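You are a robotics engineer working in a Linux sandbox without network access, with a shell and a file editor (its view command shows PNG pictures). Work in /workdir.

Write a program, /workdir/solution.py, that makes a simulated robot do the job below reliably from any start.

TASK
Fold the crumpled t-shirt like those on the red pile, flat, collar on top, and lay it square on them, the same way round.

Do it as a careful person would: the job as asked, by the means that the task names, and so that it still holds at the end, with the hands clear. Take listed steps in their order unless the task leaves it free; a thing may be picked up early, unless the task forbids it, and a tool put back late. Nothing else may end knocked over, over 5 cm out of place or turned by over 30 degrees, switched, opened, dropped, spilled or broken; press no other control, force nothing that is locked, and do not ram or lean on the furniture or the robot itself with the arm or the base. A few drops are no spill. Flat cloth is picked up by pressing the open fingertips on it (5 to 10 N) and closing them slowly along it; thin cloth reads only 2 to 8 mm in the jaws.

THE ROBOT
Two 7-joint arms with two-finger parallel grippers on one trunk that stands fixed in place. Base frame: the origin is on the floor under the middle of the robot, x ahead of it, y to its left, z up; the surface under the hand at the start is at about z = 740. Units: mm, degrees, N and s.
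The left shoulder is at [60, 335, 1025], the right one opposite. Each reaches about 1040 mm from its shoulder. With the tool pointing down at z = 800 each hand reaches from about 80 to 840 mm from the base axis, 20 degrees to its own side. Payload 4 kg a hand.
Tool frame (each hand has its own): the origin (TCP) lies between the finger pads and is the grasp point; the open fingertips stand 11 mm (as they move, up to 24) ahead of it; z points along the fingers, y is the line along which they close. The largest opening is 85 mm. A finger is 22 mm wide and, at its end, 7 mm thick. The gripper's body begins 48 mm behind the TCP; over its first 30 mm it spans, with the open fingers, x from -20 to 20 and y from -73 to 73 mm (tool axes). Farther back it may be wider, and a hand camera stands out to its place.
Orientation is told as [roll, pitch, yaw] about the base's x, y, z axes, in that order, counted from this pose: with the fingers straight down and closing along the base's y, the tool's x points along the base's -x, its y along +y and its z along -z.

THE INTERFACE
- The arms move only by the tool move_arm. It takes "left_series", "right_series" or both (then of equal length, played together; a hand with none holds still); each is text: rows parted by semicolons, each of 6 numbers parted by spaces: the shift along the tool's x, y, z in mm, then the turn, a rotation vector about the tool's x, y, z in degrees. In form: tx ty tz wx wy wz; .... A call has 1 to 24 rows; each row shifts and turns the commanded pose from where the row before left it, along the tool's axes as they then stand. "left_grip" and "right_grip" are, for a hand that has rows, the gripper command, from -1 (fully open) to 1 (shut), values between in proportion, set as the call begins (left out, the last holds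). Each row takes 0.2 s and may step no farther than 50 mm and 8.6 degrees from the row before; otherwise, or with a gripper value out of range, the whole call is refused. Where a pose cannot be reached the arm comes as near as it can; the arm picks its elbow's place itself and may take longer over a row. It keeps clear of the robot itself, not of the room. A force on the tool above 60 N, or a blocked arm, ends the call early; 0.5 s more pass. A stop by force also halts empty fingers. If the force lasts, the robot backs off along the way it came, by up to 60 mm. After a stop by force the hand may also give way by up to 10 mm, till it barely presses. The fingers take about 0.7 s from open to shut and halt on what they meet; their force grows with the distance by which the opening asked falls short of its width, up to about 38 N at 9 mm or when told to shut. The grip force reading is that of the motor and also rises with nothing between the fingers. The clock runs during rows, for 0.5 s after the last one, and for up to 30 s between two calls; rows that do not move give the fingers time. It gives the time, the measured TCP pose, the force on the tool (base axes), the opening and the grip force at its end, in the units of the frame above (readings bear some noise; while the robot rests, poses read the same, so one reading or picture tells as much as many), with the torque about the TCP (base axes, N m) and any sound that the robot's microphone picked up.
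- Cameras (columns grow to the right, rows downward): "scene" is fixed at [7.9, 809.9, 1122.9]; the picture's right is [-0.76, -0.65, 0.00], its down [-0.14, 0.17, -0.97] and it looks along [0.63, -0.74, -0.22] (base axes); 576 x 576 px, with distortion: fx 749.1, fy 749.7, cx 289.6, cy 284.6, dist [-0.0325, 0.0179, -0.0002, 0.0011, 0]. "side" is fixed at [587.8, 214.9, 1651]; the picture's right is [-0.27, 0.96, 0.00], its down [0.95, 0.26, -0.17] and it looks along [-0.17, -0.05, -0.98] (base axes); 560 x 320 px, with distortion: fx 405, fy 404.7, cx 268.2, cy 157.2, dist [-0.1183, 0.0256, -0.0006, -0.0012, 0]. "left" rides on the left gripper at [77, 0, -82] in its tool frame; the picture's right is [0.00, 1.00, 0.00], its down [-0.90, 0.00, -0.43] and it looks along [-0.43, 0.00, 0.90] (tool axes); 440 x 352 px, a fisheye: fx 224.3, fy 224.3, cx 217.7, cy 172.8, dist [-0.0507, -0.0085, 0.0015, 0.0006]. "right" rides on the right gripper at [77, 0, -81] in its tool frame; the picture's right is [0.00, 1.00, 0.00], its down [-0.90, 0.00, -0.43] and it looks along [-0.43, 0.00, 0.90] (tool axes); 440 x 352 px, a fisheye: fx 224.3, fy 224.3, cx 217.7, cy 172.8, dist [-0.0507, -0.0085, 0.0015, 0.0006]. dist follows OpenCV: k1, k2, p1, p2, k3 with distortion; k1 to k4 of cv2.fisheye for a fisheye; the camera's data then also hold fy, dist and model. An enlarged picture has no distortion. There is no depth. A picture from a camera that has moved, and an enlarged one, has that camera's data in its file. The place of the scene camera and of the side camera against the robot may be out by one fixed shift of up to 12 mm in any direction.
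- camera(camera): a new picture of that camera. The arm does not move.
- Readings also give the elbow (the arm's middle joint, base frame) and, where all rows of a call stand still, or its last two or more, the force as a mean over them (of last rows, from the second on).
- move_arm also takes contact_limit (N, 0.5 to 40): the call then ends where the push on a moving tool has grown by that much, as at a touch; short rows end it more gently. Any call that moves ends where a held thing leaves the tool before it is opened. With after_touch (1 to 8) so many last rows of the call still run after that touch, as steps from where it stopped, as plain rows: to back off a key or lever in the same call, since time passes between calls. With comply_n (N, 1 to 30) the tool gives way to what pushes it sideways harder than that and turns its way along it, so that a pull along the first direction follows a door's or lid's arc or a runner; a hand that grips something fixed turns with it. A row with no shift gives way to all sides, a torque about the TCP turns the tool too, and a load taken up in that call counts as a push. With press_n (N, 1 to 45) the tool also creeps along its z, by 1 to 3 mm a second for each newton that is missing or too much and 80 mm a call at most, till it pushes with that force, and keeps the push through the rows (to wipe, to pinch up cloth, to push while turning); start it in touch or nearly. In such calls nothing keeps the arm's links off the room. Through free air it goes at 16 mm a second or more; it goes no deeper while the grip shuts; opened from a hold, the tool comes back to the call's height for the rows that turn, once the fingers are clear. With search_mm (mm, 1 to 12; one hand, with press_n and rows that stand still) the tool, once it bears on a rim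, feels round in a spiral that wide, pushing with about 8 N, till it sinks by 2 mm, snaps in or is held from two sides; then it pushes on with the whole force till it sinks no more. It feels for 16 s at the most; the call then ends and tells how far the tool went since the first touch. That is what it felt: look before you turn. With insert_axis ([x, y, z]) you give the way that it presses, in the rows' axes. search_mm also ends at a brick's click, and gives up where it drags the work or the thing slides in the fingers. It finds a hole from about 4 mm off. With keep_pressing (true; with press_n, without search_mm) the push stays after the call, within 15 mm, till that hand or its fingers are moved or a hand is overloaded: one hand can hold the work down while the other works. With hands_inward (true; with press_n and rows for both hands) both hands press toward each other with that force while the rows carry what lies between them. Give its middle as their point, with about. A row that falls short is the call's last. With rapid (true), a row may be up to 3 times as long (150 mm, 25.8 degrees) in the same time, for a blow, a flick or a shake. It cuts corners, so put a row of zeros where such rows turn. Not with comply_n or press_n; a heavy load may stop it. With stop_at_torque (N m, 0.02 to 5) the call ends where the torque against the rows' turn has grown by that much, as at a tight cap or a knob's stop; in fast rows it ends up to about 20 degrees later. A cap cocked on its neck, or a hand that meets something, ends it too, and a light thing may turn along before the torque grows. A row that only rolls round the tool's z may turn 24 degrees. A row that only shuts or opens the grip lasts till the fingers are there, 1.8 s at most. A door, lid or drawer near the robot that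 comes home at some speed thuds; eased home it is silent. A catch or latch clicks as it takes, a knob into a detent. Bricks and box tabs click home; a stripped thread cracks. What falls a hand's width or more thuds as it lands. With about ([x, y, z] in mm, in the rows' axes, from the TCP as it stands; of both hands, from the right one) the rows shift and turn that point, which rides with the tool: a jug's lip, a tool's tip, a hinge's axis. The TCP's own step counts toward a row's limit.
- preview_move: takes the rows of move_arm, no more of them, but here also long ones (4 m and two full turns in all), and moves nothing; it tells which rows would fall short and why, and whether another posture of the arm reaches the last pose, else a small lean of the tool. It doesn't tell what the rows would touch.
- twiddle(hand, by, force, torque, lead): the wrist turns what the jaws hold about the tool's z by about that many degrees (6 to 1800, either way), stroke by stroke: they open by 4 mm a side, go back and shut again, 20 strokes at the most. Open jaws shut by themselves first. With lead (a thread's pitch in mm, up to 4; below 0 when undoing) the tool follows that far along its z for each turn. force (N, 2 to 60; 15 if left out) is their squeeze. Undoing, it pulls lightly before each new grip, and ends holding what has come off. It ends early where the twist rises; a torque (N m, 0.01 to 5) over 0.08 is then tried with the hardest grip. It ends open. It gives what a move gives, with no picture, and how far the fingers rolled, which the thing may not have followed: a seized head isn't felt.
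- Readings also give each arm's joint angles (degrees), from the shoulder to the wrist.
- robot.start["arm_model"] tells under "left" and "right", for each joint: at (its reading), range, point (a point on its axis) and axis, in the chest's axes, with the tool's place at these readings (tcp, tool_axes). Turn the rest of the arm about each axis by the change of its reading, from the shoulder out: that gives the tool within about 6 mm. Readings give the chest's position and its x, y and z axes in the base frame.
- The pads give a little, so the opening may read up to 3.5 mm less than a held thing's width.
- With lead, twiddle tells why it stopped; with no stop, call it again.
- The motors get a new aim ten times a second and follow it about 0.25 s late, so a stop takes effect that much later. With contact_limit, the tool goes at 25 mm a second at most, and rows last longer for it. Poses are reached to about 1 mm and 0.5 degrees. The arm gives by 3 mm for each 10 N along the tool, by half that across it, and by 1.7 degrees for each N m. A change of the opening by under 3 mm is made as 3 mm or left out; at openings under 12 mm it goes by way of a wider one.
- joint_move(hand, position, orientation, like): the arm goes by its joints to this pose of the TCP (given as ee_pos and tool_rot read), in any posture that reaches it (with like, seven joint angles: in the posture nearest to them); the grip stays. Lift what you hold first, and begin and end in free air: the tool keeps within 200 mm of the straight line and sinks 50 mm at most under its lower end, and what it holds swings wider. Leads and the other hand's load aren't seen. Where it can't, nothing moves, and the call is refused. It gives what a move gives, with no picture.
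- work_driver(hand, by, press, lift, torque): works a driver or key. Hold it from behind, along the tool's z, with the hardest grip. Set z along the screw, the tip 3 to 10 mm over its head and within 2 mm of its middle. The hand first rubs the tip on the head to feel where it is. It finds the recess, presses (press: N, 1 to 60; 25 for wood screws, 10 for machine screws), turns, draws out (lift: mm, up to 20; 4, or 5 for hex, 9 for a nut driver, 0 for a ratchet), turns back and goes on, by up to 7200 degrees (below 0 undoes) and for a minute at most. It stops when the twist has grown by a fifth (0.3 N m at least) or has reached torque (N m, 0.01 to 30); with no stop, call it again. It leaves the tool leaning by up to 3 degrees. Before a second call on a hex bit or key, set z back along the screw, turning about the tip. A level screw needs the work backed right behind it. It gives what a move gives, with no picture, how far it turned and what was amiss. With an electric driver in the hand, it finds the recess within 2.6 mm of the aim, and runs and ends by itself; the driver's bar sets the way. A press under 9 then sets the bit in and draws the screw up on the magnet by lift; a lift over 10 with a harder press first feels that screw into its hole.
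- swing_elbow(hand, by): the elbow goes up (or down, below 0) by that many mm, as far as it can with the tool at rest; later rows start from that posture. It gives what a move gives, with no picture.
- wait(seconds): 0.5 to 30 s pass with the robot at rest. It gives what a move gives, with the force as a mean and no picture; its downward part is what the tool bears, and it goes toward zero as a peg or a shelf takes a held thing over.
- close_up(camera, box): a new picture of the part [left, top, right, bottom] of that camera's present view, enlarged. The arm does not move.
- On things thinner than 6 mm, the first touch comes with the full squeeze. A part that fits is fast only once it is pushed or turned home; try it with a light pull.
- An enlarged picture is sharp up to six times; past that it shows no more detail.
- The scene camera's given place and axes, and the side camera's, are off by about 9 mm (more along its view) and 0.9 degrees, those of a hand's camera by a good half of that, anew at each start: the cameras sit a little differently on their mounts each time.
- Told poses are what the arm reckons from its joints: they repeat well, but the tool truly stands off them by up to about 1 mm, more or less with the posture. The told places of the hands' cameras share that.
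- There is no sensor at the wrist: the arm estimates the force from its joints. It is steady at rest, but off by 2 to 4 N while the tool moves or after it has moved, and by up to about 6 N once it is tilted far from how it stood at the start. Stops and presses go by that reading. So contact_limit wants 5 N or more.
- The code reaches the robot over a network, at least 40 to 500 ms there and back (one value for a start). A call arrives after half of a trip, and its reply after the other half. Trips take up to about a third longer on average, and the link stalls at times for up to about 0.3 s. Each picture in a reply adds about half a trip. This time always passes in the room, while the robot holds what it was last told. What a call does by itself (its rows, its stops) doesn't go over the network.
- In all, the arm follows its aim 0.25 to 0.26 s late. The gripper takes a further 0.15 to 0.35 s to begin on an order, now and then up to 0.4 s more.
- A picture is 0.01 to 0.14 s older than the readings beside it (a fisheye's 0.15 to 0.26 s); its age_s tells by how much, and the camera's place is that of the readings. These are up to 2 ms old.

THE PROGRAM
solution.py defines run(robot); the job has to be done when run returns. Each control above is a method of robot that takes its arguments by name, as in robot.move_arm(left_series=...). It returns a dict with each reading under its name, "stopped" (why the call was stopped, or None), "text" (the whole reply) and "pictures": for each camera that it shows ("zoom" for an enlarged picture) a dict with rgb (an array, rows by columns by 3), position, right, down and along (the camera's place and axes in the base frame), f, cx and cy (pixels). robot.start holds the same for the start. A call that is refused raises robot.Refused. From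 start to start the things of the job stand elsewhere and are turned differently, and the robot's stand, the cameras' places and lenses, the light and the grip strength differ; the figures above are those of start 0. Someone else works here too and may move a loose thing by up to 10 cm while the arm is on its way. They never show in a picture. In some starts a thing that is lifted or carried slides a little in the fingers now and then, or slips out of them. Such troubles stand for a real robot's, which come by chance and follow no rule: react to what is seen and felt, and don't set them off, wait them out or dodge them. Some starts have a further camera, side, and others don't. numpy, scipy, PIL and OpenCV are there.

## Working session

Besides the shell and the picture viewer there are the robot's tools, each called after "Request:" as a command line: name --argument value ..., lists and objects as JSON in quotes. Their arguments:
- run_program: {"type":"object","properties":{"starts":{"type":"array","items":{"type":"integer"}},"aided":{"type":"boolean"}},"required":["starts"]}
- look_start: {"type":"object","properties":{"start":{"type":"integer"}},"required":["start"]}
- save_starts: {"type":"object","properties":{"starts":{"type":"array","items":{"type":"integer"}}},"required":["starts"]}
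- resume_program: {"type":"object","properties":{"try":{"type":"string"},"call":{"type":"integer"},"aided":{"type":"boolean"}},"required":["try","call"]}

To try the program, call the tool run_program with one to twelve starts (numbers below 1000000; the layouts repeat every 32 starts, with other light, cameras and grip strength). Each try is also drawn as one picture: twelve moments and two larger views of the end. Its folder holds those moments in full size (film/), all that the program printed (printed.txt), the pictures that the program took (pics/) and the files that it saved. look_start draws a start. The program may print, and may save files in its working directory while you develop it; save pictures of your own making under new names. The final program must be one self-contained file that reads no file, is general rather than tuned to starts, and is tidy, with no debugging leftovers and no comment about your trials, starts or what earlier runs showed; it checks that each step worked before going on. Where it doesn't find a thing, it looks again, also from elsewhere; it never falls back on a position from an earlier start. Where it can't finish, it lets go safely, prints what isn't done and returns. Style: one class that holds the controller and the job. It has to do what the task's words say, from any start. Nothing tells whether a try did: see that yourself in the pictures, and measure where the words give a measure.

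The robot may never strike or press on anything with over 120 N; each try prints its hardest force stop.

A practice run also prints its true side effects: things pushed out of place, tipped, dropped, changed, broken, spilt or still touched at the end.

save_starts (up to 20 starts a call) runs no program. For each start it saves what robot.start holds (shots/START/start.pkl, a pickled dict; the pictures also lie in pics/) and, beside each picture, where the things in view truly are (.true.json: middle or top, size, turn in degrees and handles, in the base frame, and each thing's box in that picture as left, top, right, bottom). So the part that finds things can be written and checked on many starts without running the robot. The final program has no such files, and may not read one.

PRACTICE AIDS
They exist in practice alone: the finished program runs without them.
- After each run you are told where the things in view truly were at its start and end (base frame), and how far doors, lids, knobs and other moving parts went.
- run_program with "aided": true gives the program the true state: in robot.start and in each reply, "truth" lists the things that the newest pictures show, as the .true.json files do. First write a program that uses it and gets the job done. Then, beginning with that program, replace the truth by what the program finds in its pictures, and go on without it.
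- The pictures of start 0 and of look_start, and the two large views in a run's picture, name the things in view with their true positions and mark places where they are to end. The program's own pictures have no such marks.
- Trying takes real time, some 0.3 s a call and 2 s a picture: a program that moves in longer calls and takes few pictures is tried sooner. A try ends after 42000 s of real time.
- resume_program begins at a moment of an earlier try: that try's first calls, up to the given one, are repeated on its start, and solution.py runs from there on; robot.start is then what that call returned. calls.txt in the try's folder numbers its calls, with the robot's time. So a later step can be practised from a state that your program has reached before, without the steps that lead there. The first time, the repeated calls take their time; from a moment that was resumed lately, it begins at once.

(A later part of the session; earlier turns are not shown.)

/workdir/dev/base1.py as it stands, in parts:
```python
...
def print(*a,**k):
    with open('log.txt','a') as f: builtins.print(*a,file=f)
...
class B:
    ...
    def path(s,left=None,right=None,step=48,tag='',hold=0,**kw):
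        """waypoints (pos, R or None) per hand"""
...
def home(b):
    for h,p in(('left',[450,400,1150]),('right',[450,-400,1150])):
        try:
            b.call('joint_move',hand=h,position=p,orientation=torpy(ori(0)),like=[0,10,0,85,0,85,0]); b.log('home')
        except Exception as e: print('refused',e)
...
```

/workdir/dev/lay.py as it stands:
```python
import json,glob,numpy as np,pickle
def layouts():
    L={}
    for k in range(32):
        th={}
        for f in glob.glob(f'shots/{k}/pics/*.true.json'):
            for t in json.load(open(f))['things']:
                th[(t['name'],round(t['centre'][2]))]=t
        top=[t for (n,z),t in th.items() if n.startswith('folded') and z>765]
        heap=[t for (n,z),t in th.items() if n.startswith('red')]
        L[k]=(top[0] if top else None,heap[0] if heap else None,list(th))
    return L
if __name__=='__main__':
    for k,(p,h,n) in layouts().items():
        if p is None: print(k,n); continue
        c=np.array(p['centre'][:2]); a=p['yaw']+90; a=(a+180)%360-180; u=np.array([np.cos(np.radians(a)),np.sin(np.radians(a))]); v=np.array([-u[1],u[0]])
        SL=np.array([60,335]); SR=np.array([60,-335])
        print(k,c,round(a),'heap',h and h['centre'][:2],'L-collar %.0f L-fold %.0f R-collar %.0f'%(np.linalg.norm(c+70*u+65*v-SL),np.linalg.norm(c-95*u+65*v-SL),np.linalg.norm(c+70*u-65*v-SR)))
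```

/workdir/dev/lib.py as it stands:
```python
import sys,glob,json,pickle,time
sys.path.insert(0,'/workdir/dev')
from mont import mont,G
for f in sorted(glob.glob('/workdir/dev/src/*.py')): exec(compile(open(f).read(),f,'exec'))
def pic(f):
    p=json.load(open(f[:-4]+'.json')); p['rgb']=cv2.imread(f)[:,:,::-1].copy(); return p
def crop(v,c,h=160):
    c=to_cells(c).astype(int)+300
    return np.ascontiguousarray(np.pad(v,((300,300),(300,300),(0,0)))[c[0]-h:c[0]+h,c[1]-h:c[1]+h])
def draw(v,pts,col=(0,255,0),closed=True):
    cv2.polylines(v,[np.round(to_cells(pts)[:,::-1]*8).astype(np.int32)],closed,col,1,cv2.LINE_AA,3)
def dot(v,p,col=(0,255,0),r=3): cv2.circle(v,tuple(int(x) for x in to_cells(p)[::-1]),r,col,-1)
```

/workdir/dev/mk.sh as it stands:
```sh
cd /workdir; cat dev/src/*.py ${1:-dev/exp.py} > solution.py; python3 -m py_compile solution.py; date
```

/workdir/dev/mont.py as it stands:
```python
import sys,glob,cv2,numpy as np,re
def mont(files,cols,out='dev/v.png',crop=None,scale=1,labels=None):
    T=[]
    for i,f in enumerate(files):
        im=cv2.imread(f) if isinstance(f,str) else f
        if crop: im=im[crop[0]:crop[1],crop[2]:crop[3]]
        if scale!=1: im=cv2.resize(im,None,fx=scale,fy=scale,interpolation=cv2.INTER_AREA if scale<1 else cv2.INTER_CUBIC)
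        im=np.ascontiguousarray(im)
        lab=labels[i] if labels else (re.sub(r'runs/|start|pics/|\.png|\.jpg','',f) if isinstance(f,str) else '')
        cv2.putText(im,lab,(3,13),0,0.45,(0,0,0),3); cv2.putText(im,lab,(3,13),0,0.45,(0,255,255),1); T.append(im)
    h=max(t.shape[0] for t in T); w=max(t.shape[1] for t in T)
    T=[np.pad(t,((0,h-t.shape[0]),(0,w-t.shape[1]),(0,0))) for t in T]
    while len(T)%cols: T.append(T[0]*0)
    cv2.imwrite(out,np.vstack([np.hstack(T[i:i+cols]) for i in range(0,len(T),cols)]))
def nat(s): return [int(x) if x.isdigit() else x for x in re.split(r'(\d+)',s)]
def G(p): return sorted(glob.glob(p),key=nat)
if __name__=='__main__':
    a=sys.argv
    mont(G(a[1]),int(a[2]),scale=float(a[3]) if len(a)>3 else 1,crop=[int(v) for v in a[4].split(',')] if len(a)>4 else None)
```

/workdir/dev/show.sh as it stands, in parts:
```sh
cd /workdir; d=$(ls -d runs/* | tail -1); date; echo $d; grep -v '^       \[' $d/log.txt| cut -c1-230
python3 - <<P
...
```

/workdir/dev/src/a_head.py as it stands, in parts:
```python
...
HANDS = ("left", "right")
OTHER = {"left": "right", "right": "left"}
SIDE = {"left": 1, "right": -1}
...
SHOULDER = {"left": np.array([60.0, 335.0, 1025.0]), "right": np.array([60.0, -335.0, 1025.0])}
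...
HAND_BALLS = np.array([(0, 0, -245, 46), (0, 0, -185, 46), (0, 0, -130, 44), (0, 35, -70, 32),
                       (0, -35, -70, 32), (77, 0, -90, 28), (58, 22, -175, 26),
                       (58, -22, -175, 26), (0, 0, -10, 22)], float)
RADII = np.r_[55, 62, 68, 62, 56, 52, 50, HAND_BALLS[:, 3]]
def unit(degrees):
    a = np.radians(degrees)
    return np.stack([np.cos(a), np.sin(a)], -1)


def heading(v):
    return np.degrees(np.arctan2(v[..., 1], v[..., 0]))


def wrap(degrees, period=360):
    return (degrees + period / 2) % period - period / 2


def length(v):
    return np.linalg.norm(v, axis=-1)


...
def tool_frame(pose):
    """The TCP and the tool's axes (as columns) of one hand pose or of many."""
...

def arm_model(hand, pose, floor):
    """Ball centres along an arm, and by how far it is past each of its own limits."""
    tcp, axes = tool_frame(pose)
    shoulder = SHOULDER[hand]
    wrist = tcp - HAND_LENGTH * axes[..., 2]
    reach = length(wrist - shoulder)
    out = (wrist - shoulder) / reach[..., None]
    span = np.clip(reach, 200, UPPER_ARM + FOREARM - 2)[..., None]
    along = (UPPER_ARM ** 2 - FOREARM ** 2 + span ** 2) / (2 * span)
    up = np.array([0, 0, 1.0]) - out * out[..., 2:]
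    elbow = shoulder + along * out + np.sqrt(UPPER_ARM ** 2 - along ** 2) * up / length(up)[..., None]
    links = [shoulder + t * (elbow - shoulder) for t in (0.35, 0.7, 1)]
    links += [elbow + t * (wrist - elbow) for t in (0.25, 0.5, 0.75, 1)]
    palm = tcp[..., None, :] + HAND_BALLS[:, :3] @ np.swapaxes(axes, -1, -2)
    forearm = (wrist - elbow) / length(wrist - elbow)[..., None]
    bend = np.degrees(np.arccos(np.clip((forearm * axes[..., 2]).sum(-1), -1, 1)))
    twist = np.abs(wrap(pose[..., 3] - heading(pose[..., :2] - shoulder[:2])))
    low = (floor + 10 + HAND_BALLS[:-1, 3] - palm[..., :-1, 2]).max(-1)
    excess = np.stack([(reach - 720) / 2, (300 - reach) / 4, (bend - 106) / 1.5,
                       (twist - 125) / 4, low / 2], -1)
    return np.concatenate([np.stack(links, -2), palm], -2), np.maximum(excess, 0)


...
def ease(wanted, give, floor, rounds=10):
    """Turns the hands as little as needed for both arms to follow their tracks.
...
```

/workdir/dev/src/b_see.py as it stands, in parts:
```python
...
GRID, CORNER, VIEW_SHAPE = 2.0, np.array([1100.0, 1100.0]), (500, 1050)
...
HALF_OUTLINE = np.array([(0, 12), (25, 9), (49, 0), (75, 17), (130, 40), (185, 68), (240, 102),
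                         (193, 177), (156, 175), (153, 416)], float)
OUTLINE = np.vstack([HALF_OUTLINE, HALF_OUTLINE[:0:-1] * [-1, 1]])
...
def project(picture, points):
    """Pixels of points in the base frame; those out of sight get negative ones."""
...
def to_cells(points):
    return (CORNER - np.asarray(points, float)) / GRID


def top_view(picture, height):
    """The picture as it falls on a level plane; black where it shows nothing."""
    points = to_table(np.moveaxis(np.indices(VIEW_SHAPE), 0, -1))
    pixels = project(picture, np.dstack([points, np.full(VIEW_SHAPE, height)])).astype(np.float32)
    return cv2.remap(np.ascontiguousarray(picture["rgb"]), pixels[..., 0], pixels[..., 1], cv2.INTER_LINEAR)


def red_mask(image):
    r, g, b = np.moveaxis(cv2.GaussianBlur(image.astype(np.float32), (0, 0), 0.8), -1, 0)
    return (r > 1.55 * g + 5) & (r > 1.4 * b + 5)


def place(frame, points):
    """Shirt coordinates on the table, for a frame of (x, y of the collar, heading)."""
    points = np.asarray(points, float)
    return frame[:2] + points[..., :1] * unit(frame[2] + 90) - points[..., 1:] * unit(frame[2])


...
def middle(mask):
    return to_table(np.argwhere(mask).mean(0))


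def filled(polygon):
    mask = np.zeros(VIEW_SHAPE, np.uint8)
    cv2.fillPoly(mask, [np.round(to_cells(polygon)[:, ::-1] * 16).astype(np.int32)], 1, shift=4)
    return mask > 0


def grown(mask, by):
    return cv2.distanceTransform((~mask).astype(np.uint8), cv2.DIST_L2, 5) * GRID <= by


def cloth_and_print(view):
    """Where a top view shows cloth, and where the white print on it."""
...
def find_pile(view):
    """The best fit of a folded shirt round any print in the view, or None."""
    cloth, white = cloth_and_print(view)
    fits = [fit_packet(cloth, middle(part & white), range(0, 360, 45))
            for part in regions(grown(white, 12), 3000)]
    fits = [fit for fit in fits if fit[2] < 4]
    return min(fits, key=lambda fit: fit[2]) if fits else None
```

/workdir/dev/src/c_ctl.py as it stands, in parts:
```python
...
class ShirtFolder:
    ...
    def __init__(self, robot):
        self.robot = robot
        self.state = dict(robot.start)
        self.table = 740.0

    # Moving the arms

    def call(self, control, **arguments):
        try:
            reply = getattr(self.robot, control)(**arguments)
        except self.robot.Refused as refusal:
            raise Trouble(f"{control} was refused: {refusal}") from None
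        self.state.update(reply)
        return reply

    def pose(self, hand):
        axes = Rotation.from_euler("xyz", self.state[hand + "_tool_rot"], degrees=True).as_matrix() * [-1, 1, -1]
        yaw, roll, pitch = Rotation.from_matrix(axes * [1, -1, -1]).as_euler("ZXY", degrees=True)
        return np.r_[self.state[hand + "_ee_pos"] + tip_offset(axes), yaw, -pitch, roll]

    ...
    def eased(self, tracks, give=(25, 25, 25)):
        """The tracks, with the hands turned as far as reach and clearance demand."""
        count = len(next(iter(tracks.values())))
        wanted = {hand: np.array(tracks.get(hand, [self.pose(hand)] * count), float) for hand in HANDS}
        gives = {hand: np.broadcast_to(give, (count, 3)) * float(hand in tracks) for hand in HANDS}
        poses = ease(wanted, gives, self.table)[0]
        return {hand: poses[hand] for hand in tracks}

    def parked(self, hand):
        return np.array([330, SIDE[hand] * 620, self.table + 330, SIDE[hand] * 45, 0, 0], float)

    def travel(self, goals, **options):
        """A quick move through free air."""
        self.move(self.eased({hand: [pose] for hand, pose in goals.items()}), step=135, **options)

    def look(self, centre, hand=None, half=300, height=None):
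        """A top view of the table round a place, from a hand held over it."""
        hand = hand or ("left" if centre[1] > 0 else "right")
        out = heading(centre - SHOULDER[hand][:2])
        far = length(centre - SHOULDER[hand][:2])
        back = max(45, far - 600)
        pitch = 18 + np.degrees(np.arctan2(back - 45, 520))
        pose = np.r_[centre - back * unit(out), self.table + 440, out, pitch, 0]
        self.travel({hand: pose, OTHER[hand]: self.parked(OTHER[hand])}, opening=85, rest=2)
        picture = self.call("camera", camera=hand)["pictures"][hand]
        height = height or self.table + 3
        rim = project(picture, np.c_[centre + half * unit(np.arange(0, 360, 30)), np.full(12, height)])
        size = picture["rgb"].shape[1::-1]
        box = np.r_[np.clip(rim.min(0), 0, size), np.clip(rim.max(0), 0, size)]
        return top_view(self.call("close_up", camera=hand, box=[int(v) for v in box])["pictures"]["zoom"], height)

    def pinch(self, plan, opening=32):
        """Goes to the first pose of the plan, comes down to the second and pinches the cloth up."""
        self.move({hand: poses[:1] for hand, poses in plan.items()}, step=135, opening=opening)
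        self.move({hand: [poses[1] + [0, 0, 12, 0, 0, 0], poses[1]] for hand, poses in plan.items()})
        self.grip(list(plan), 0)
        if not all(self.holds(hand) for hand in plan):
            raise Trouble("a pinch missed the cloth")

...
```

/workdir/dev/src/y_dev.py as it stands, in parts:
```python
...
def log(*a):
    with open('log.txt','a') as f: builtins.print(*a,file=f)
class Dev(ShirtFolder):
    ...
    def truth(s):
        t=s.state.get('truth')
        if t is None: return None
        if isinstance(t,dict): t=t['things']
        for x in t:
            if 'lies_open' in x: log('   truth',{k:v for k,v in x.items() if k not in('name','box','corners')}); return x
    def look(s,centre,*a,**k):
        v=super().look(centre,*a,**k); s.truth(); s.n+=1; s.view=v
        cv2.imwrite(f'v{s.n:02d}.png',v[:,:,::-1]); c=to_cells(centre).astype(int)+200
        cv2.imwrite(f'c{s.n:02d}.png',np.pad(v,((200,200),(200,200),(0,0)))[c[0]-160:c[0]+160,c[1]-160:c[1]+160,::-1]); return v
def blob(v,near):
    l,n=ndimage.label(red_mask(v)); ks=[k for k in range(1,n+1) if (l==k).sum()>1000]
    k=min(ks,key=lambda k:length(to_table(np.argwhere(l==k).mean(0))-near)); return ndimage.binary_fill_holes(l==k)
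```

View /workdir/dev/v.png

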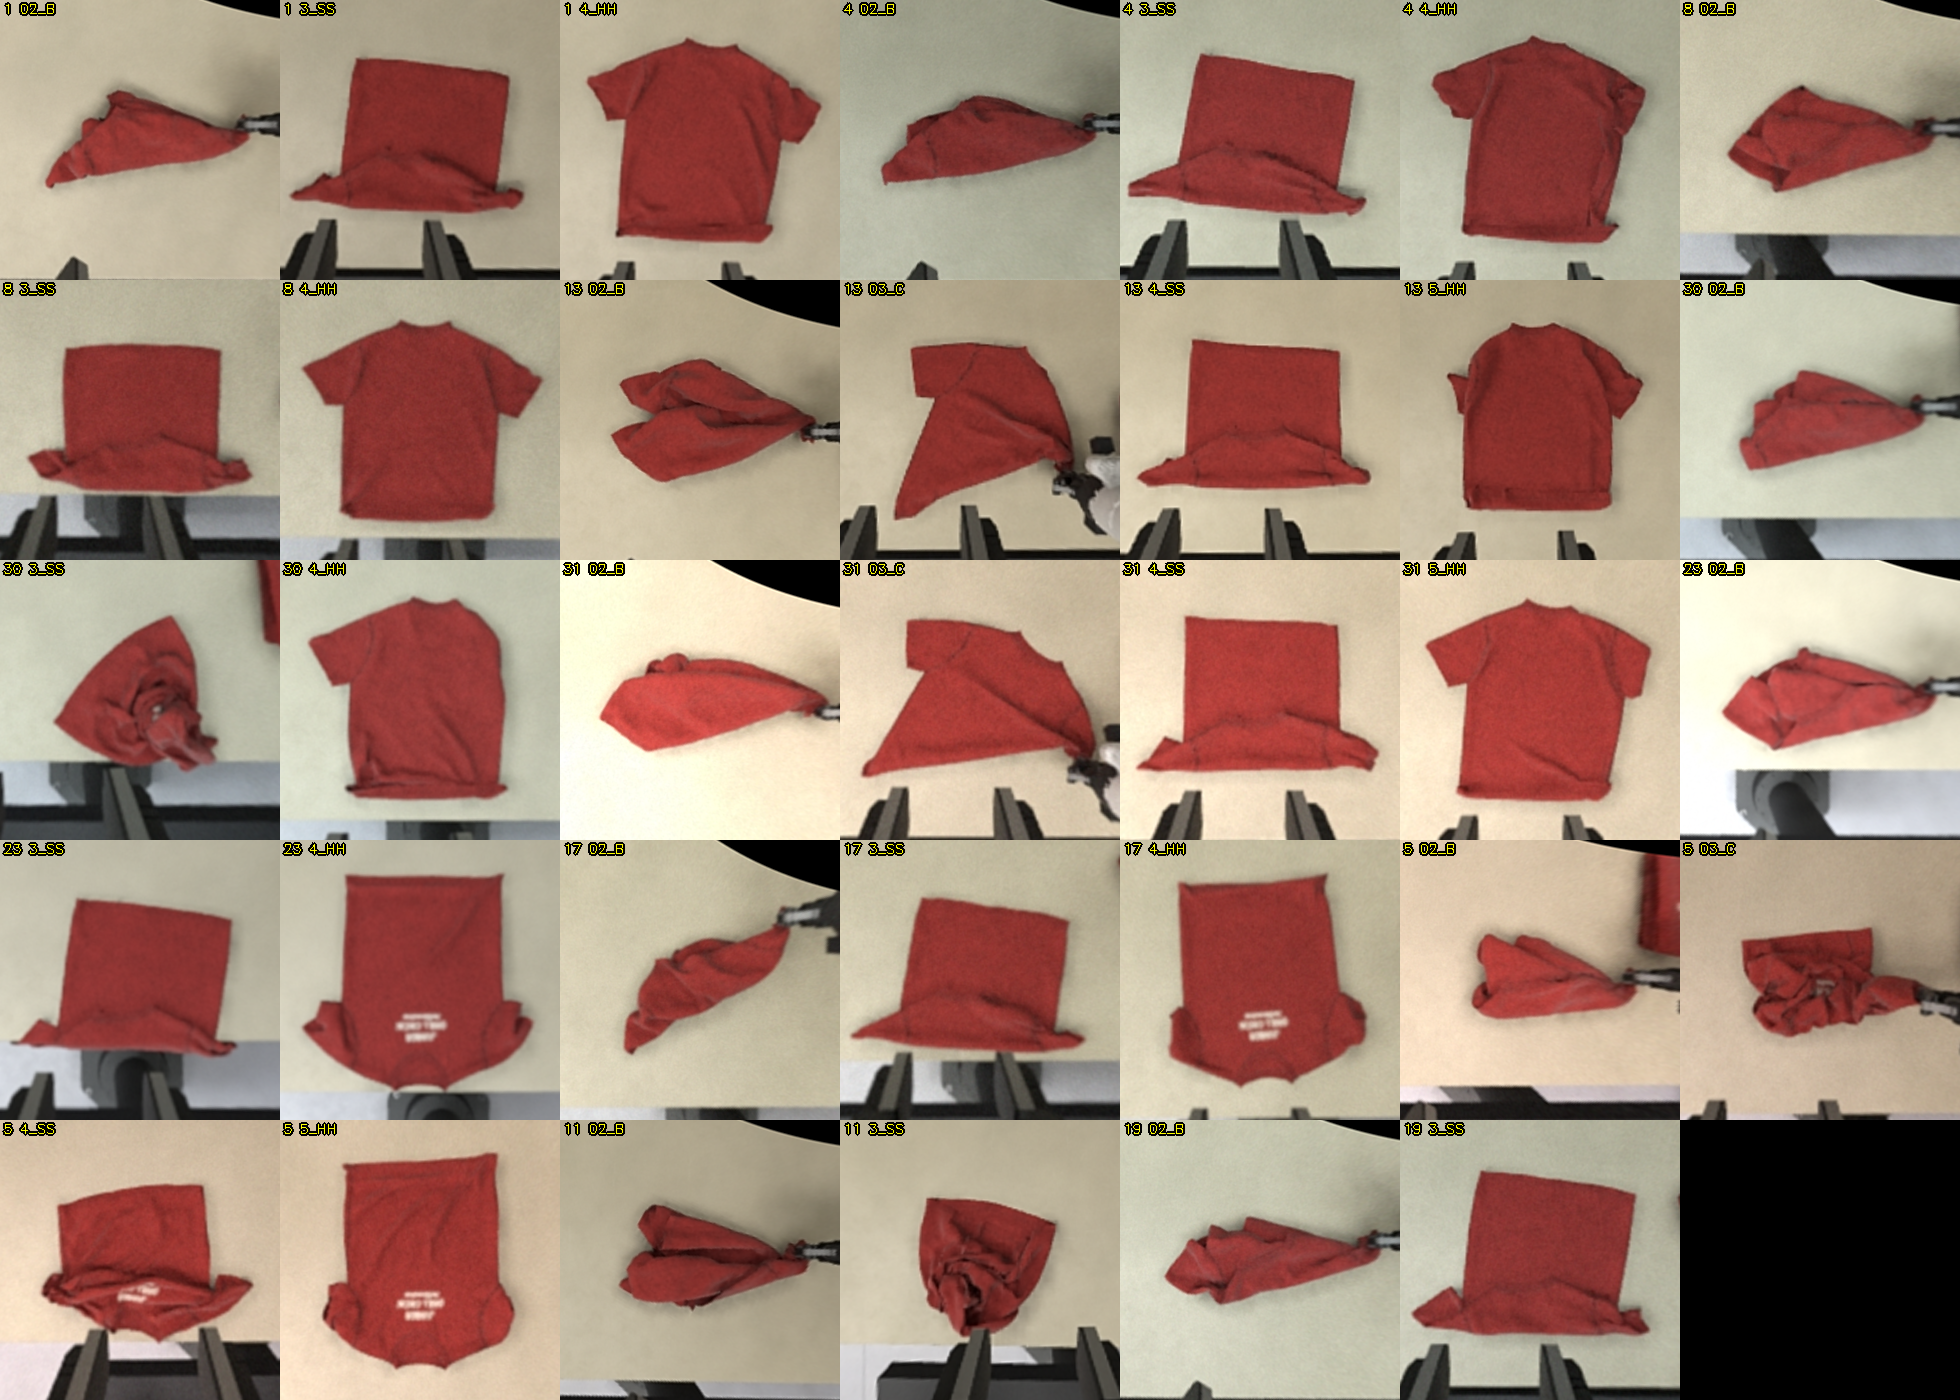

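```bash
cd /workdir && python3 - <<'P'
import re
s=open('dev/src/a_head.py').read()
s=s.replace('''def arm_model(hand, pose, floor):
    """Ball centres along an arm, and by how far it is past each of its own limits."""''','''def arm_model(hand, pose, room):
    """Ball centres along an arm, and by how far it is past its own limits and the room's."""''')
s=s.replace('''    low = (floor + 10 + HAND_BALLS[:-1, 3] - palm[..., :-1, 2]).max(-1)
    excess = np.stack([(reach - 720) / 2, (300 - reach) / 4, (bend - 106) / 1.5,
                       (twist - 125) / 4, low / 2], -1)
    return np.concatenate([np.stack(links, -2), palm], -2), np.maximum(excess, 0)
''','''    balls = np.concatenate([np.stack(links, -2), palm], -2)
    outside = (np.maximum(room[0] - balls, balls - room[1]).max(-1) + RADII + 10)[..., :-1].max(-1)
    excess = np.stack([(reach - 720) / 2, (300 - reach) / 4, (bend - 106) / 1.5,
                       (twist - 125) / 4, outside / 2], -1)
    return balls, np.maximum(excess, 0)
''')
s=s.replace('floor','room')
open('dev/src/a_head.py','w').write(s)
s=open('dev/src/b_see.py').read()
s=s.replace('(153, 416)','(153, 428)')
s+='''

def find_edge(view, inside, axis, sign, span):
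    """The coordinate at which the table ends, going from a point on it along one base axis.

    span is the range of the other coordinate over which the edge is looked for.
    """
    shade = np.log(cv2.GaussianBlur(view.astype(np.float32), (0, 0), 1.2) + 8)
    step = np.abs(np.roll(shade, 3, axis) - np.roll(shade, -3, axis)).max(-1)
    cloth = red_mask(view)
    step[grown(cloth, 40)] = 0
    first, last = np.sort((CORNER[1 - axis] - np.array(span)) / GRID).astype(int)
    profile = np.percentile(np.moveaxis(step, axis, 0)[:, max(first, 0):last], 35, axis=1)
    start = int(to_cells(inside)[axis])
    cells = np.arange(start, 3 if sign > 0 else len(profile) - 4, -sign)
    found = np.flatnonzero(profile[cells] > 0.1)
    cells = cells[found[0]:found[0] + 8] if len(found) else cells[-1:]
    return CORNER[axis] - GRID * cells[profile[cells].argmax()]


def mount_errors(sightings):
    """How each hand's camera truly sits, from views of one point.

    A sighting is a hand, its tool's axes, its camera's told place and a point on the line of
    sight. Returns a shift and a turn for each hand, the point, and the largest misfit.
    """
    spread = np.array([3, 3, 3, 0.3, 0.3, 0.3])

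    def misfit(p):
        errors = []
        for hand, axes, position, seen in sightings:
            mount = p[3:].reshape(2, 6)[HANDS.index(hand)] * spread
            ray = Rotation.from_rotvec(axes @ mount[3:], degrees=True).apply(seen - position)
            errors += list(np.cross(p[:3] - position - axes @ mount[:3], ray / length(ray)))
        return np.r_[errors, p[3:]]

    fit = optimize.least_squares(misfit, np.r_[sightings[0][3], np.zeros(12)])
    return dict(zip(HANDS, fit.x[3:].reshape(2, 6) * spread)), fit.x[:3], np.abs(fit.fun[:-12]).max()
'''
open('dev/src/b_see.py','w').write(s)
P
cat > dev/t.py <<'P'
import sys; sys.path.insert(0,'dev')
from lib import *
from lay import layouts
L=layouts(); T=[]
for k in range(12):
    V={h:top_view(pic([f for f in G(f'runs/014_start{k}/pics/*_{h}.png') if '000_' not in f][0]),740) for h in HANDS}
    c=np.array(L[k][0]['centre'][:2]); t0=time.time()
    l,r=(find_edge(V[h],c,1,SIDE[h],(c[0]-100,c[0]+200)) for h in HANDS)
    n=[find_edge(V[h],c,0,-1,sp) for h,sp in(('left',(max(r,-100),l)),('right',(r,min(l,100))))]
    f=[find_edge(V[h],c,0,1,sp) for h,sp in(('left',(max(r,-100),l)),('right',(r,min(l,100))))]
    print(k,l,r,l-r,n,f,time.time()-t0)
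P
python3 dev/t.py
```

```text
0 994.0 -496.0 1490.0 [np.float64(286.0), np.float64(280.0)] [np.float64(1092.0), np.float64(1092.0)] 0.2153615951538086
1 694.0 -796.0 1490.0 [np.float64(180.0), np.float64(182.0)] [np.float64(1092.0), np.float64(1092.0)] 0.21356558799743652
2 732.0 -738.0 1470.0 [np.float64(322.0), np.float64(334.0)] [np.float64(1092.0), np.float64(1092.0)] 0.20726251602172852
3 998.0 -500.0 1498.0 [np.float64(178.0), np.float64(166.0)] [np.float64(1092.0), np.float64(1092.0)] 0.20517539978027344
4 702.0 -794.0 1496.0 [np.float64(188.0), np.float64(186.0)] [np.float64(1092.0), np.float64(1092.0)] 0.21326088905334473
5 750.0 -746.0 1496.0 [np.float64(228.0), np.float64(232.0)] [np.float64(1092.0), np.float64(1092.0)] 0.2111530303955078
6 942.0 -556.0 1498.0 [np.float64(110.0), np.float64(340.0)] [np.float64(1092.0), np.float64(1092.0)] 0.21411395072937012
7 1092.0 -344.0 1436.0 [np.float64(284.0), np.float64(290.0)] [np.float64(1092.0), np.float64(1092.0)] 0.2161853313446045
8 694.0 -790.0 1484.0 [np.float64(282.0), np.float64(284.0)] [np.float64(1092.0), np.float64(1092.0)] 0.21431875228881836
9 1092.0 -396.0 1488.0 [np.float64(110.0), np.float64(172.0)] [np.float64(1092.0), np.float64(1092.0)] 0.20796632766723633
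10 1006.0 -500.0 1506.0 [np.float64(284.0), np.float64(280.0)] [np.float64(1092.0), np.float64(1092.0)] 0.21885228157043457
11 646.0 -838.0 1484.0 [np.float64(232.0), np.float64(110.0)] [np.float64(1092.0), np.float64(1092.0)] 0.22307205200195312
```

```bash
cd /workdir && python3 - <<'P'
s=open('dev/src/c_ctl.py').read()
s=s.replace('''        self.table = 740.0
''','''        self.table = 740.0
        self.edges = np.array([[150.0, -400.0], [950.0, 400.0]])
        self.mounts = {hand: np.zeros(6) for hand in HANDS}
        self.pile = self.pile_size = self.pile_top = None

    @property
    def room(self):
        """The lowest and the highest corner of the space that the arms keep to."""
        return np.array([[-1000, self.edges[0, 1] - 220, self.table], [self.edges[1, 0], self.edges[1, 1] + 220, 2500]])
''')
s=s.replace('''    def pose(self, hand):
        axes = Rotation.from_euler("xyz", self.state[hand + "_tool_rot"], degrees=True).as_matrix() * [-1, 1, -1]
''','''    def axes(self, hand):
        return Rotation.from_euler("xyz", self.state[hand + "_tool_rot"], degrees=True).as_matrix() * [-1, 1, -1]

    def pose(self, hand):
        axes = self.axes(hand)
''')
s=s.replace('ease(wanted, gives, self.table)','ease(wanted, gives, self.room)')
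s=s.replace('''        return np.array([330, SIDE[hand] * 620, self.table + 330, SIDE[hand] * 45, 0, 0], float)''','''        y = np.clip(SIDE[hand] * 620, self.edges[0, 1] - 80, self.edges[1, 1] + 80)
        return np.array([380, y, self.table + 330, SIDE[hand] * 30, 0, 0], float)''')
a=s.index('    def look(self'); b=s.index('    def pinch(self')
s=s[:a]+'''    def home(self, hand):
        """Takes an arm over the table with its elbow up and its camera facing outward."""
        tcp, axes = tool_frame([400, SIDE[hand] * 280, self.table + 450, 0, 28, 0])
        turn = Rotation.from_matrix(axes * [-1, 1, -1]).as_euler("xyz", degrees=True)
        self.call("joint_move", hand=hand, position=tcp.tolist(), orientation=turn.tolist(),
                  like=[0, 10, 0, 75, 0, 75, 0])

    # Looking

    def picture(self, hand, box=None):
        """A picture from a hand's camera, or a part of it enlarged, with the camera's true place."""
        if box is None:
            picture = dict(self.call("camera", camera=hand)["pictures"][hand])
        else:
            picture = dict(self.call("close_up", camera=hand, box=box)["pictures"]["zoom"])
        axes, mount = self.axes(hand), self.mounts[hand]
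        picture["position"] = picture["position"] + axes @ mount[:3]
        for axis in ("right", "down", "along"):
            picture[axis] = Rotation.from_rotvec(axes @ mount[3:], degrees=True).apply(picture[axis])
        return picture

    def look(self, centre, half=300, hand=None, turn=0):
        """Holds a hand over a place; returns its camera's whole picture and that place enlarged."""
        hand = hand or ("left" if centre[1] > 0 else "right")
        out = heading(centre - SHOULDER[hand][:2])
        back = max(45, length(centre - SHOULDER[hand][:2]) - 580)
        lean = np.degrees(np.arctan2(back - 45, 520)) * unit(turn)
        pose = np.r_[centre - back * unit(out), self.table + 440, out + turn, 18 + lean[0], -lean[1]]
        self.travel({hand: pose, OTHER[hand]: self.parked(OTHER[hand])}, opening=85, rest=2)
        whole = self.picture(hand)
        rim = project(whole, np.c_[centre + half * unit(np.arange(0, 360, 30)), np.full(12, self.table)])
        size = whole["rgb"].shape[1::-1]
        box = np.r_[np.clip(rim.min(0), 0, size), np.clip(rim.max(0), 0, size)]
        return whole, self.picture(hand, [int(v) for v in box])

'''+s[b:]
open('dev/src/c_ctl.py','w').write(s)
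s=open('dev/src/y_dev.py').read()
a=s.index('    def look(s'); 
s=s[:a]+'''    def look(s,centre,*a,**k):
        r=super().look(centre,*a,**k); s.truth(); s.n+=1; v=top_view(r[1],743)
        c=to_cells(centre).astype(int)+200
        cv2.imwrite(f'c{s.n:02d}.png',np.pad(v,((200,200),(200,200),(0,0)))[c[0]-160:c[0]+160,c[1]-160:c[1]+160,::-1]); return r
def guarded(f):
    def run(robot):
        try: f(robot)
        except Exception: log(traceback.format_exc())
    return run
'''
open('dev/src/y_dev.py','w').write(s)
P
cat > dev/exp.py <<'P'
@guarded
def run(robot):
    b=Dev(robot); out={}
    for h in HANDS: b.home(h)
    b.call('wait',seconds=0.5)
    out['survey']={h:b.picture(h) for h in HANDS}
    fits=[f for f in (find_pile(top_view(p,778)) for p in out['survey'].values()) if f]
    fr,sz,e=min(fits,key=lambda f:f[2]); c=place(fr,(0,sz[1]/2)); log('pile',c,fr,sz,e)
    V={h:top_view(p,740) for h,p in out['survey'].items()}
    b.edges[:,1]=[find_edge(V[h],c,1,SIDE[h],(c[0]-100,c[0]+200)) for h in HANDS[::-1]]; log(b.edges)
    S=[]; out['views']=[]
    for h in HANDS:
        for turn in(-70,0,70):
            w,z=b.look(c,170,h,turn); v=top_view(z,778); white=cloth_and_print(v)[1]&filled(c+90*unit(np.arange(0,360,20)))
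            S.append((h,b.axes(h),z['position'],np.r_[middle(white),778])); log(h,turn,S[-1][3],white.sum()); out['views'].append((h,b.axes(h),z))
    m,p,e=mount_errors(S); log(m,p,e); b.mounts=m
    out['last']=b.look(c,170)[1]; fr,sz,e=find_pile(top_view(out['last'],p[2])); log('pile',place(fr,(0,sz[1]/2)),fr,sz,e)
    pickle.dump(out,open('survey.pkl','wb'))
P
sh dev/mk.sh; python3 - <<'P'
import sys; sys.path.insert(0,'/workdir/dev')
from lib import *
print(tool_frame([0,0,0,70,0,-20])[1][:,2], tool_frame([0,0,0,0,20,0])[1][:,2],tool_frame([0,0,0,70,20*np.cos(np.radians(70)),-20*np.sin(np.radians(70))])[1][:,2])
P
```

```text
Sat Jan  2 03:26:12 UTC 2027
[ 0.3 -0.1 -0.9] [ 0.3  0.  -0.9] [ 0.3  0.  -0.9]
```

Request:
run_program --starts '[26,21,14,15,25,27,18,20,29,16,24,12]' --aided true

```text
start 26: the program ran to its end; ended at 47 s after 26 calls; force stops 0; side effects: none; picture: runs/015_start26/film.png
truly, at the start (base frame, mm): red kids t-shirt middle [574.0, 387.0, 766.0], its own corners (two of the hem, then the upper outer ends) [[593.0, 383.0, 741.0], [551.0, 435.0, 741.0], [525.0, 468.0, 745.0], [650.0, 323.0, 741.0]], the middle of its top edge [558.0, 501.0, 741.0], 24% lying open; folded kids t-shirt middle [489.0, 186.0, 771.0], turned -121.0 degrees; folded kids t-shirt middle [497.0, 189.0, 750.0], turned -124.0 degrees
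truly, at the end (base frame, mm): red kids t-shirt middle [574.0, 387.0, 766.0], its own corners (two of the hem, then the upper outer ends) [[593.0, 383.0, 741.0], [551.0, 435.0, 741.0], [525.0, 468.0, 745.0], [650.0, 323.0, 741.0]], the middle of its top edge [558.0, 501.0, 741.0], 24% lying open; folded kids t-shirt middle [489.0, 186.0, 771.0], turned -121.0 degrees

start 21: the program ran to its end; ended at 36 s after 26 calls; force stops 0; side effects: none; picture: runs/015_start21/film.png
truly, at the start (base frame, mm): red kids t-shirt middle [599.0, 424.0, 766.0], its own corners (two of the hem, then the upper outer ends) [[618.0, 425.0, 741.0], [563.0, 464.0, 741.0], [529.0, 488.0, 745.0], [690.0, 384.0, 741.0]], the middle of its top edge [552.0, 529.0, 741.0], 24% lying open; folded kids t-shirt middle [542.0, 136.0, 771.0], turned -114.0 degrees; folded kids t-shirt middle [551.0, 141.0, 750.0], turned -117.0 degrees
truly, at the end (base frame, mm): red kids t-shirt middle [599.0, 424.0, 766.0], its own corners (two of the hem, then the upper outer ends) [[618.0, 425.0, 741.0], [563.0, 464.0, 741.0], [529.0, 488.0, 745.0], [690.0, 384.0, 741.0]], the middle of its top edge [552.0, 529.0, 741.0], 24% lying open; folded kids t-shirt middle [542.0, 136.0, 771.0], turned -114.0 degrees

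start 14: the program ran to its end; ended at 45 s after 26 calls; force stops 0; side effects: none; picture: runs/015_start14/film.png
truly, at the start (base frame, mm): red kids t-shirt middle [479.0, 383.0, 766.0], its own corners (two of the hem, then the upper outer ends) [[498.0, 385.0, 741.0], [443.0, 423.0, 741.0], [409.0, 447.0, 745.0], [570.0, 343.0, 741.0]], the middle of its top edge [432.0, 488.0, 741.0], 24% lying open; folded kids t-shirt middle [401.0, 106.0, 771.0], turned -88.0 degrees; folded kids t-shirt middle [411.0, 111.0, 750.0], turned -91.0 degrees
truly, at the end (base frame, mm): red kids t-shirt middle [479.0, 383.0, 766.0], its own corners (two of the hem, then the upper outer ends) [[498.0, 385.0, 741.0], [443.0, 423.0, 741.0], [409.0, 447.0, 745.0], [570.0, 343.0, 741.0]], the middle of its top edge [432.0, 488.0, 741.0], 24% lying open; folded kids t-shirt middle [401.0, 106.0, 771.0], turned -88.0 degrees

start 15: the program ran to its end; ended at 48 s after 26 calls; force stops 0; side effects: none; picture: runs/015_start15/film.png
truly, at the start (base frame, mm): red kids t-shirt middle [491.0, 344.0, 766.0], its own corners (two of the hem, then the upper outer ends) [[507.0, 333.0, 741.0], [488.0, 397.0, 741.0], [475.0, 438.0, 745.0], [537.0, 256.0, 741.0]], the middle of its top edge [519.0, 455.0, 741.0], 24% lying open; folded kids t-shirt middle [471.0, 64.0, 771.0], turned -72.0 degrees; folded kids t-shirt middle [480.0, 74.0, 750.0], turned -75.0 degrees
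truly, at the end (base frame, mm): red kids t-shirt middle [491.0, 344.0, 766.0], its own corners (two of the hem, then the upper outer ends) [[507.0, 333.0, 741.0], [488.0, 397.0, 741.0], [475.0, 438.0, 745.0], [537.0, 256.0, 741.0]], the middle of its top edge [519.0, 455.0, 741.0], 24% lying open; folded kids t-shirt middle [471.0, 64.0, 771.0], turned -72.0 degrees

start 25: the program ran to its end; ended at 49 s after 26 calls; force stops 0; side effects: none; picture: runs/015_start25/film.png
truly, at the start (base frame, mm): red kids t-shirt middle [512.0, 260.0, 766.0], its own corners (two of the hem, then the upper outer ends) [[530.0, 255.0, 741.0], [490.0, 309.0, 741.0], [465.0, 343.0, 745.0], [585.0, 194.0, 741.0]], the middle of its top edge [499.0, 374.0, 741.0], 24% lying open; folded kids t-shirt middle [453.0, -54.0, 771.0], turned -54.0 degrees; folded kids t-shirt middle [457.0, -49.0, 750.0], turned -57.0 degrees
truly, at the end (base frame, mm): red kids t-shirt middle [512.0, 260.0, 766.0], its own corners (two of the hem, then the upper outer ends) [[530.0, 255.0, 741.0], [490.0, 309.0, 741.0], [465.0, 343.0, 745.0], [585.0, 194.0, 741.0]], the middle of its top edge [499.0, 374.0, 741.0], 24% lying open; folded kids t-shirt middle [453.0, -54.0, 771.0], turned -54.0 degrees

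start 27: the program ran to its end; ended at 45 s after 26 calls; force stops 0; side effects: none; picture: runs/015_start27/film.png
truly, at the start (base frame, mm): red kids t-shirt middle [588.0, 283.0, 766.0], its own corners (two of the hem, then the upper outer ends) [[607.0, 280.0, 741.0], [562.0, 329.0, 741.0], [533.0, 360.0, 745.0], [668.0, 225.0, 741.0]], the middle of its top edge [564.0, 395.0, 741.0], 24% lying open; folded kids t-shirt middle [530.0, -66.0, 771.0], turned -69.0 degrees; folded kids t-shirt middle [538.0, -57.0, 750.0], turned -72.0 degrees
truly, at the end (base frame, mm): red kids t-shirt middle [588.0, 283.0, 766.0], its own corners (two of the hem, then the upper outer ends) [[607.0, 280.0, 741.0], [562.0, 329.0, 741.0], [533.0, 360.0, 745.0], [668.0, 225.0, 741.0]], the middle of its top edge [564.0, 395.0, 741.0], 24% lying open; folded kids t-shirt middle [530.0, -66.0, 771.0], turned -69.0 degrees

start 18: the program ran to its end; ended at 40 s after 26 calls; force stops 0; side effects: none; picture: runs/015_start18/film.png
truly, at the start (base frame, mm): red kids t-shirt middle [492.0, 242.0, 766.0], its own corners (two of the hem, then the upper outer ends) [[509.0, 233.0, 741.0], [482.0, 295.0, 741.0], [466.0, 334.0, 745.0], [548.0, 161.0, 741.0]], the middle of its top edge [507.0, 356.0, 741.0], 24% lying open; folded kids t-shirt middle [419.0, -75.0, 771.0], turned -75.0 degrees; folded kids t-shirt middle [429.0, -62.0, 750.0], turned -77.0 degrees
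truly, at the end (base frame, mm): red kids t-shirt middle [492.0, 242.0, 766.0], its own corners (two of the hem, then the upper outer ends) [[509.0, 233.0, 741.0], [482.0, 295.0, 741.0], [466.0, 334.0, 745.0], [548.0, 161.0, 741.0]], the middle of its top edge [507.0, 356.0, 741.0], 24% lying open; folded kids t-shirt middle [419.0, -75.0, 771.0], turned -75.0 degrees

start 20: the program ran to its end; ended at 45 s after 26 calls; force stops 0; side effects: none; picture: runs/015_start20/film.png
truly, at the start (base frame, mm): red kids t-shirt middle [667.0, 45.0, 766.0], its own corners (two of the hem, then the upper outer ends) [[682.0, 33.0, 741.0], [665.0, 98.0, 741.0], [653.0, 139.0, 745.0], [711.0, -44.0, 741.0]], the middle of its top edge [697.0, 155.0, 741.0], 24% lying open; folded kids t-shirt middle [732.0, -260.0, 771.0], turned -118.0 degrees; folded kids t-shirt middle [741.0, -257.0, 750.0], turned -121.0 degrees
truly, at the end (base frame, mm): red kids t-shirt middle [667.0, 45.0, 766.0], its own corners (two of the hem, then the upper outer ends) [[682.0, 33.0, 741.0], [665.0, 98.0, 741.0], [653.0, 139.0, 745.0], [711.0, -44.0, 741.0]], the middle of its top edge [697.0, 155.0, 741.0], 24% lying open; folded kids t-shirt middle [732.0, -260.0, 771.0], turned -118.0 degrees
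solution.py:262: RuntimeWarning: overflow encountered in multiply
  return cv2.distanceTransform((~mask).astype(np.uint8), cv2.DIST_L2, 5) * GRID <= by

start 29: the program ran to its end; ended at 46 s after 26 calls; force stops 0; side effects: none; picture: runs/015_start29/film.png
truly, at the start (base frame, mm): red kids t-shirt middle [677.0, -34.0, 766.0], its own corners (two of the hem, then the upper outer ends) [[694.0, -44.0, 741.0], [670.0, 19.0, 741.0], [655.0, 58.0, 745.0], [730.0, -118.0, 741.0]], the middle of its top edge [697.0, 79.0, 741.0], 24% lying open; folded kids t-shirt middle [696.0, -333.0, 771.0], turned -107.0 degrees; folded kids t-shirt middle [705.0, -331.0, 750.0], turned -109.0 degrees
truly, at the end (base frame, mm): red kids t-shirt middle [677.0, -34.0, 766.0], its own corners (two of the hem, then the upper outer ends) [[694.0, -44.0, 741.0], [670.0, 19.0, 741.0], [655.0, 58.0, 745.0], [730.0, -118.0, 741.0]], the middle of its top edge [697.0, 79.0, 741.0], 24% lying open; folded kids t-shirt middle [696.0, -333.0, 771.0], turned -107.0 degrees

start 16: the program ran to its end; ended at 49 s after 26 calls; force stops 0; side effects: none; picture: runs/015_start16/film.png
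truly, at the start (base frame, mm): red kids t-shirt middle [535.0, -185.0, 766.0], its own corners (two of the hem, then the upper outer ends) [[554.0, -185.0, 741.0], [501.0, -144.0, 741.0], [467.0, -119.0, 745.0], [623.0, -229.0, 741.0]], the middle of its top edge [492.0, -78.0, 741.0], 24% lying open; folded kids t-shirt middle [599.0, -455.0, 771.0], turned -80.0 degrees; folded kids t-shirt middle [610.0, -443.0, 750.0], turned -82.0 degrees
truly, at the end (base frame, mm): red kids t-shirt middle [535.0, -185.0, 766.0], its own corners (two of the hem, then the upper outer ends) [[554.0, -185.0, 741.0], [501.0, -144.0, 741.0], [467.0, -119.0, 745.0], [623.0, -229.0, 741.0]], the middle of its top edge [492.0, -78.0, 741.0], 24% lying open; folded kids t-shirt middle [599.0, -455.0, 771.0], turned -80.0 degrees

start 24: the program ran to its end; ended at 40 s after 26 calls; force stops 0; side effects: none; picture: runs/015_start24/film.png
truly, at the start (base frame, mm): red kids t-shirt middle [657.0, 6.0, 766.0], its own corners (two of the hem, then the upper outer ends) [[672.0, -7.0, 741.0], [659.0, 59.0, 741.0], [651.0, 101.0, 745.0], [695.0, -86.0, 741.0]], the middle of its top edge [696.0, 114.0, 741.0], 24% lying open; folded kids t-shirt middle [754.0, -232.0, 771.0], turned -92.0 degrees; folded kids t-shirt middle [764.0, -231.0, 750.0], turned -94.0 degrees
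truly, at the end (base frame, mm): red kids t-shirt middle [657.0, 6.0, 766.0], its own corners (two of the hem, then the upper outer ends) [[672.0, -7.0, 741.0], [659.0, 59.0, 741.0], [651.0, 101.0, 745.0], [695.0, -86.0, 741.0]], the middle of its top edge [696.0, 114.0, 741.0], 24% lying open

start 12: the program ran to its end; ended at 39 s after 26 calls; force stops 0; side effects: none; picture: runs/015_start12/film.png
truly, at the start (base frame, mm): red kids t-shirt middle [498.0, -101.0, 766.0], its own corners (two of the hem, then the upper outer ends) [[512.0, -114.0, 741.0], [503.0, -48.0, 741.0], [497.0, -6.0, 745.0], [530.0, -195.0, 741.0]], the middle of its top edge [543.0, 5.0, 741.0], 24% lying open; folded kids t-shirt middle [471.0, -324.0, 771.0], turned -90.0 degrees; folded kids t-shirt middle [481.0, -321.0, 750.0], turned -93.0 degrees
truly, at the end (base frame, mm): red kids t-shirt middle [498.0, -101.0, 766.0], its own corners (two of the hem, then the upper outer ends) [[512.0, -114.0, 741.0], [503.0, -48.0, 741.0], [497.0, -6.0, 745.0], [530.0, -195.0, 741.0]], the middle of its top edge [543.0, 5.0, 741.0], 24% lying open; folded kids t-shirt middle [471.0, -324.0, 771.0], turned -90.0 degrees
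```

```bash
cd /workdir && grep -h -E 'Traceback|Error|Trouble|!' runs/015*/log.txt | sort | uniq -c | head; cat > dev/t.py <<'P'
import sys; sys.path.insert(0,'dev')
from lib import *
from lay import layouts
L=layouts(); T=[]
for d in G('runs/015_start*'):
    k=int(d.split('start')[1]); ls=open(d+'/log.txt').read().split('\n')
    P=[l for l in ls if l.startswith('pile')]; M=[l for l in ls if l.startswith("{'left")]
    print(k,L[k][0]['centre'][:2],wrap(L[k][0]['yaw']+90),P[-1][4:80],re.sub(r"array|'left'|'right'|[(){}:,]",'',M[0]).replace('  ',' ') if M else '')
    try: S=pickle.load(open(d+'/survey.pkl','rb'))
    except Exception: continue
    for h in HANDS: T.append(top_view(S['survey'][h],740)[...,::-1])
mont(T,6,scale=0.33)
P
python3 dev/t.py
```

```text
12 [471.0, -324.0] 0.0  [ 472.2 -321.6] [ 583.  -322.7  359.4] [181.3 221.6] 2.035407748260904  [-1.1 -1.9 -0.3 0.2 -0.1 -0. ] [-1.4 3.3 -0.1 -0.3 -0.1 -0.1] [ 456.8 -321.9 775.4] 0.5831656804592882
14 [401.0, 106.0] 2.0  [403.1 108.9] [511.6 112.6   2. ] [177.4 217.3] 2.0489860256947243  [ 3.9 1.4 1.6 -0.1 0.4 -0. ] [-0.5 -1.1 -0.5 0.1 -0.1 0. ] [387. 107.9 773.6] 0.3876627016600409
15 [471.0, 64.0] 18.0  [471.4  64.5] [575.5  98.   17.8] [178.2 218.6] 1.9969019296332324  [-0.1 3.4 -0.1 -0.3 -0. -0.1] [ 2.5 4.7 0.9 -0.4 0.2 -0.2] [456.6 59.8 775.6] 0.3348204012003144
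16 [599.0, -455.0] 10.0  [ 599.4 -453.6] [ 707.3 -434.    10.3] [179.2 219.5] 2.0184324181570283  [-2. -1.4 -0.9 0.1 -0.3 0.1] [-0.8 3.5 -0.5 -0.3 -0.1 -0.2] [ 583.5 -456.2 776. ] 0.47306912016747393
18 [419.0, -75.0] 15.0  [419.3 -73.1] [523.7 -43.7  15.8] [177.4 216.9] 2.019351125583204  [ 0.6 0.  0.1 -0.  0.1 0. ] [ 1.6 2.2 0.6 -0.2 0.2 -0.1] [404.1 -76.7 780.2] 0.25191852227568745
20 [732.0, -260.0] -28.0  [ 731.5 -260. ] [ 825.8 -310.6  331.8] [174.1 213.9] 2.0719011682350366  [-3.2 -0.5 -1.  0. -0.4 0.1] [-0.9 -1.4 -0.8 0.1 -0.1 0. ] [ 719. -252.2 777.8] 0.2878999789999952
21 [542.0, 136.0] -24.0  [542.9 135.7] [641.6  90.9 335.6] [176.5 217. ] 1.9946581640167587  [-2.1 -1. -0.7 0.1 -0.2 0. ] [-0.4 -2.5 -0.1 0.2 -0.  0.1] [528.7 142.4 778.1] 0.33264876088286144
24 [754.0, -232.0] -2.0  [ 751.4 -229.9] [ 860.2 -230.2   -0.2] [177.9 217.6] 1.9232428522043277  [ 0.8 0.5 0.2 -0.  0.1 -0.1] [-2.  3. -0.5 -0.3 -0.2 -0.1] [ 737.4 -228.9 776.7] 0.3439136030698364
25 [453.0, -54.0] 36.0  [453.4 -53.5] [542.8  10.2  35.5] [179.3 219.6] 2.0247117376818853  [ 1.4 -0.3 0.3 0.  0.1 -0. ] [-1.1 3.3 -0.2 -0.3 -0.1 -0.1] [440.2 -62.4 772.9] 0.49701842839778365
26 [489.0, 186.0] -31.0  [492.4 187. ] [587.8 129.2 328.8] [180.5 223.1] 2.036862202924116  [-1. -4.  0.1 0.3 -0.1 0.1] [-1. -0.3 -0.4 -0. -0.1 0.1] [477.6 195.6 771.7] 0.5083318838478199
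27 [530.0, -66.0] 21.0  [528.5 -62.9] [628.  -24.8  21. ] [174.7 213.3] 1.913036252832874  [ 0.8 0.6 0.3 -0.1 0.1 0. ] [ 1.2 -1.8 0.3 0.2 0.1 0.1] [513.9 -68.3 786.7] 0.20798368536755518
29 [696.0, -333.0] -17.0  [ 697.8 -331. ] [ 804.  -363.5  343. ] [180.6 222.1] 1.976105733331348  [ 0.5 4.7 0.3 -0.5 0.1 -0. ] [ 3.8 -1.7 1.3 0.1 0.4 0.1] [ 682.4 -326.4 776.6] 0.4249128430193707
```

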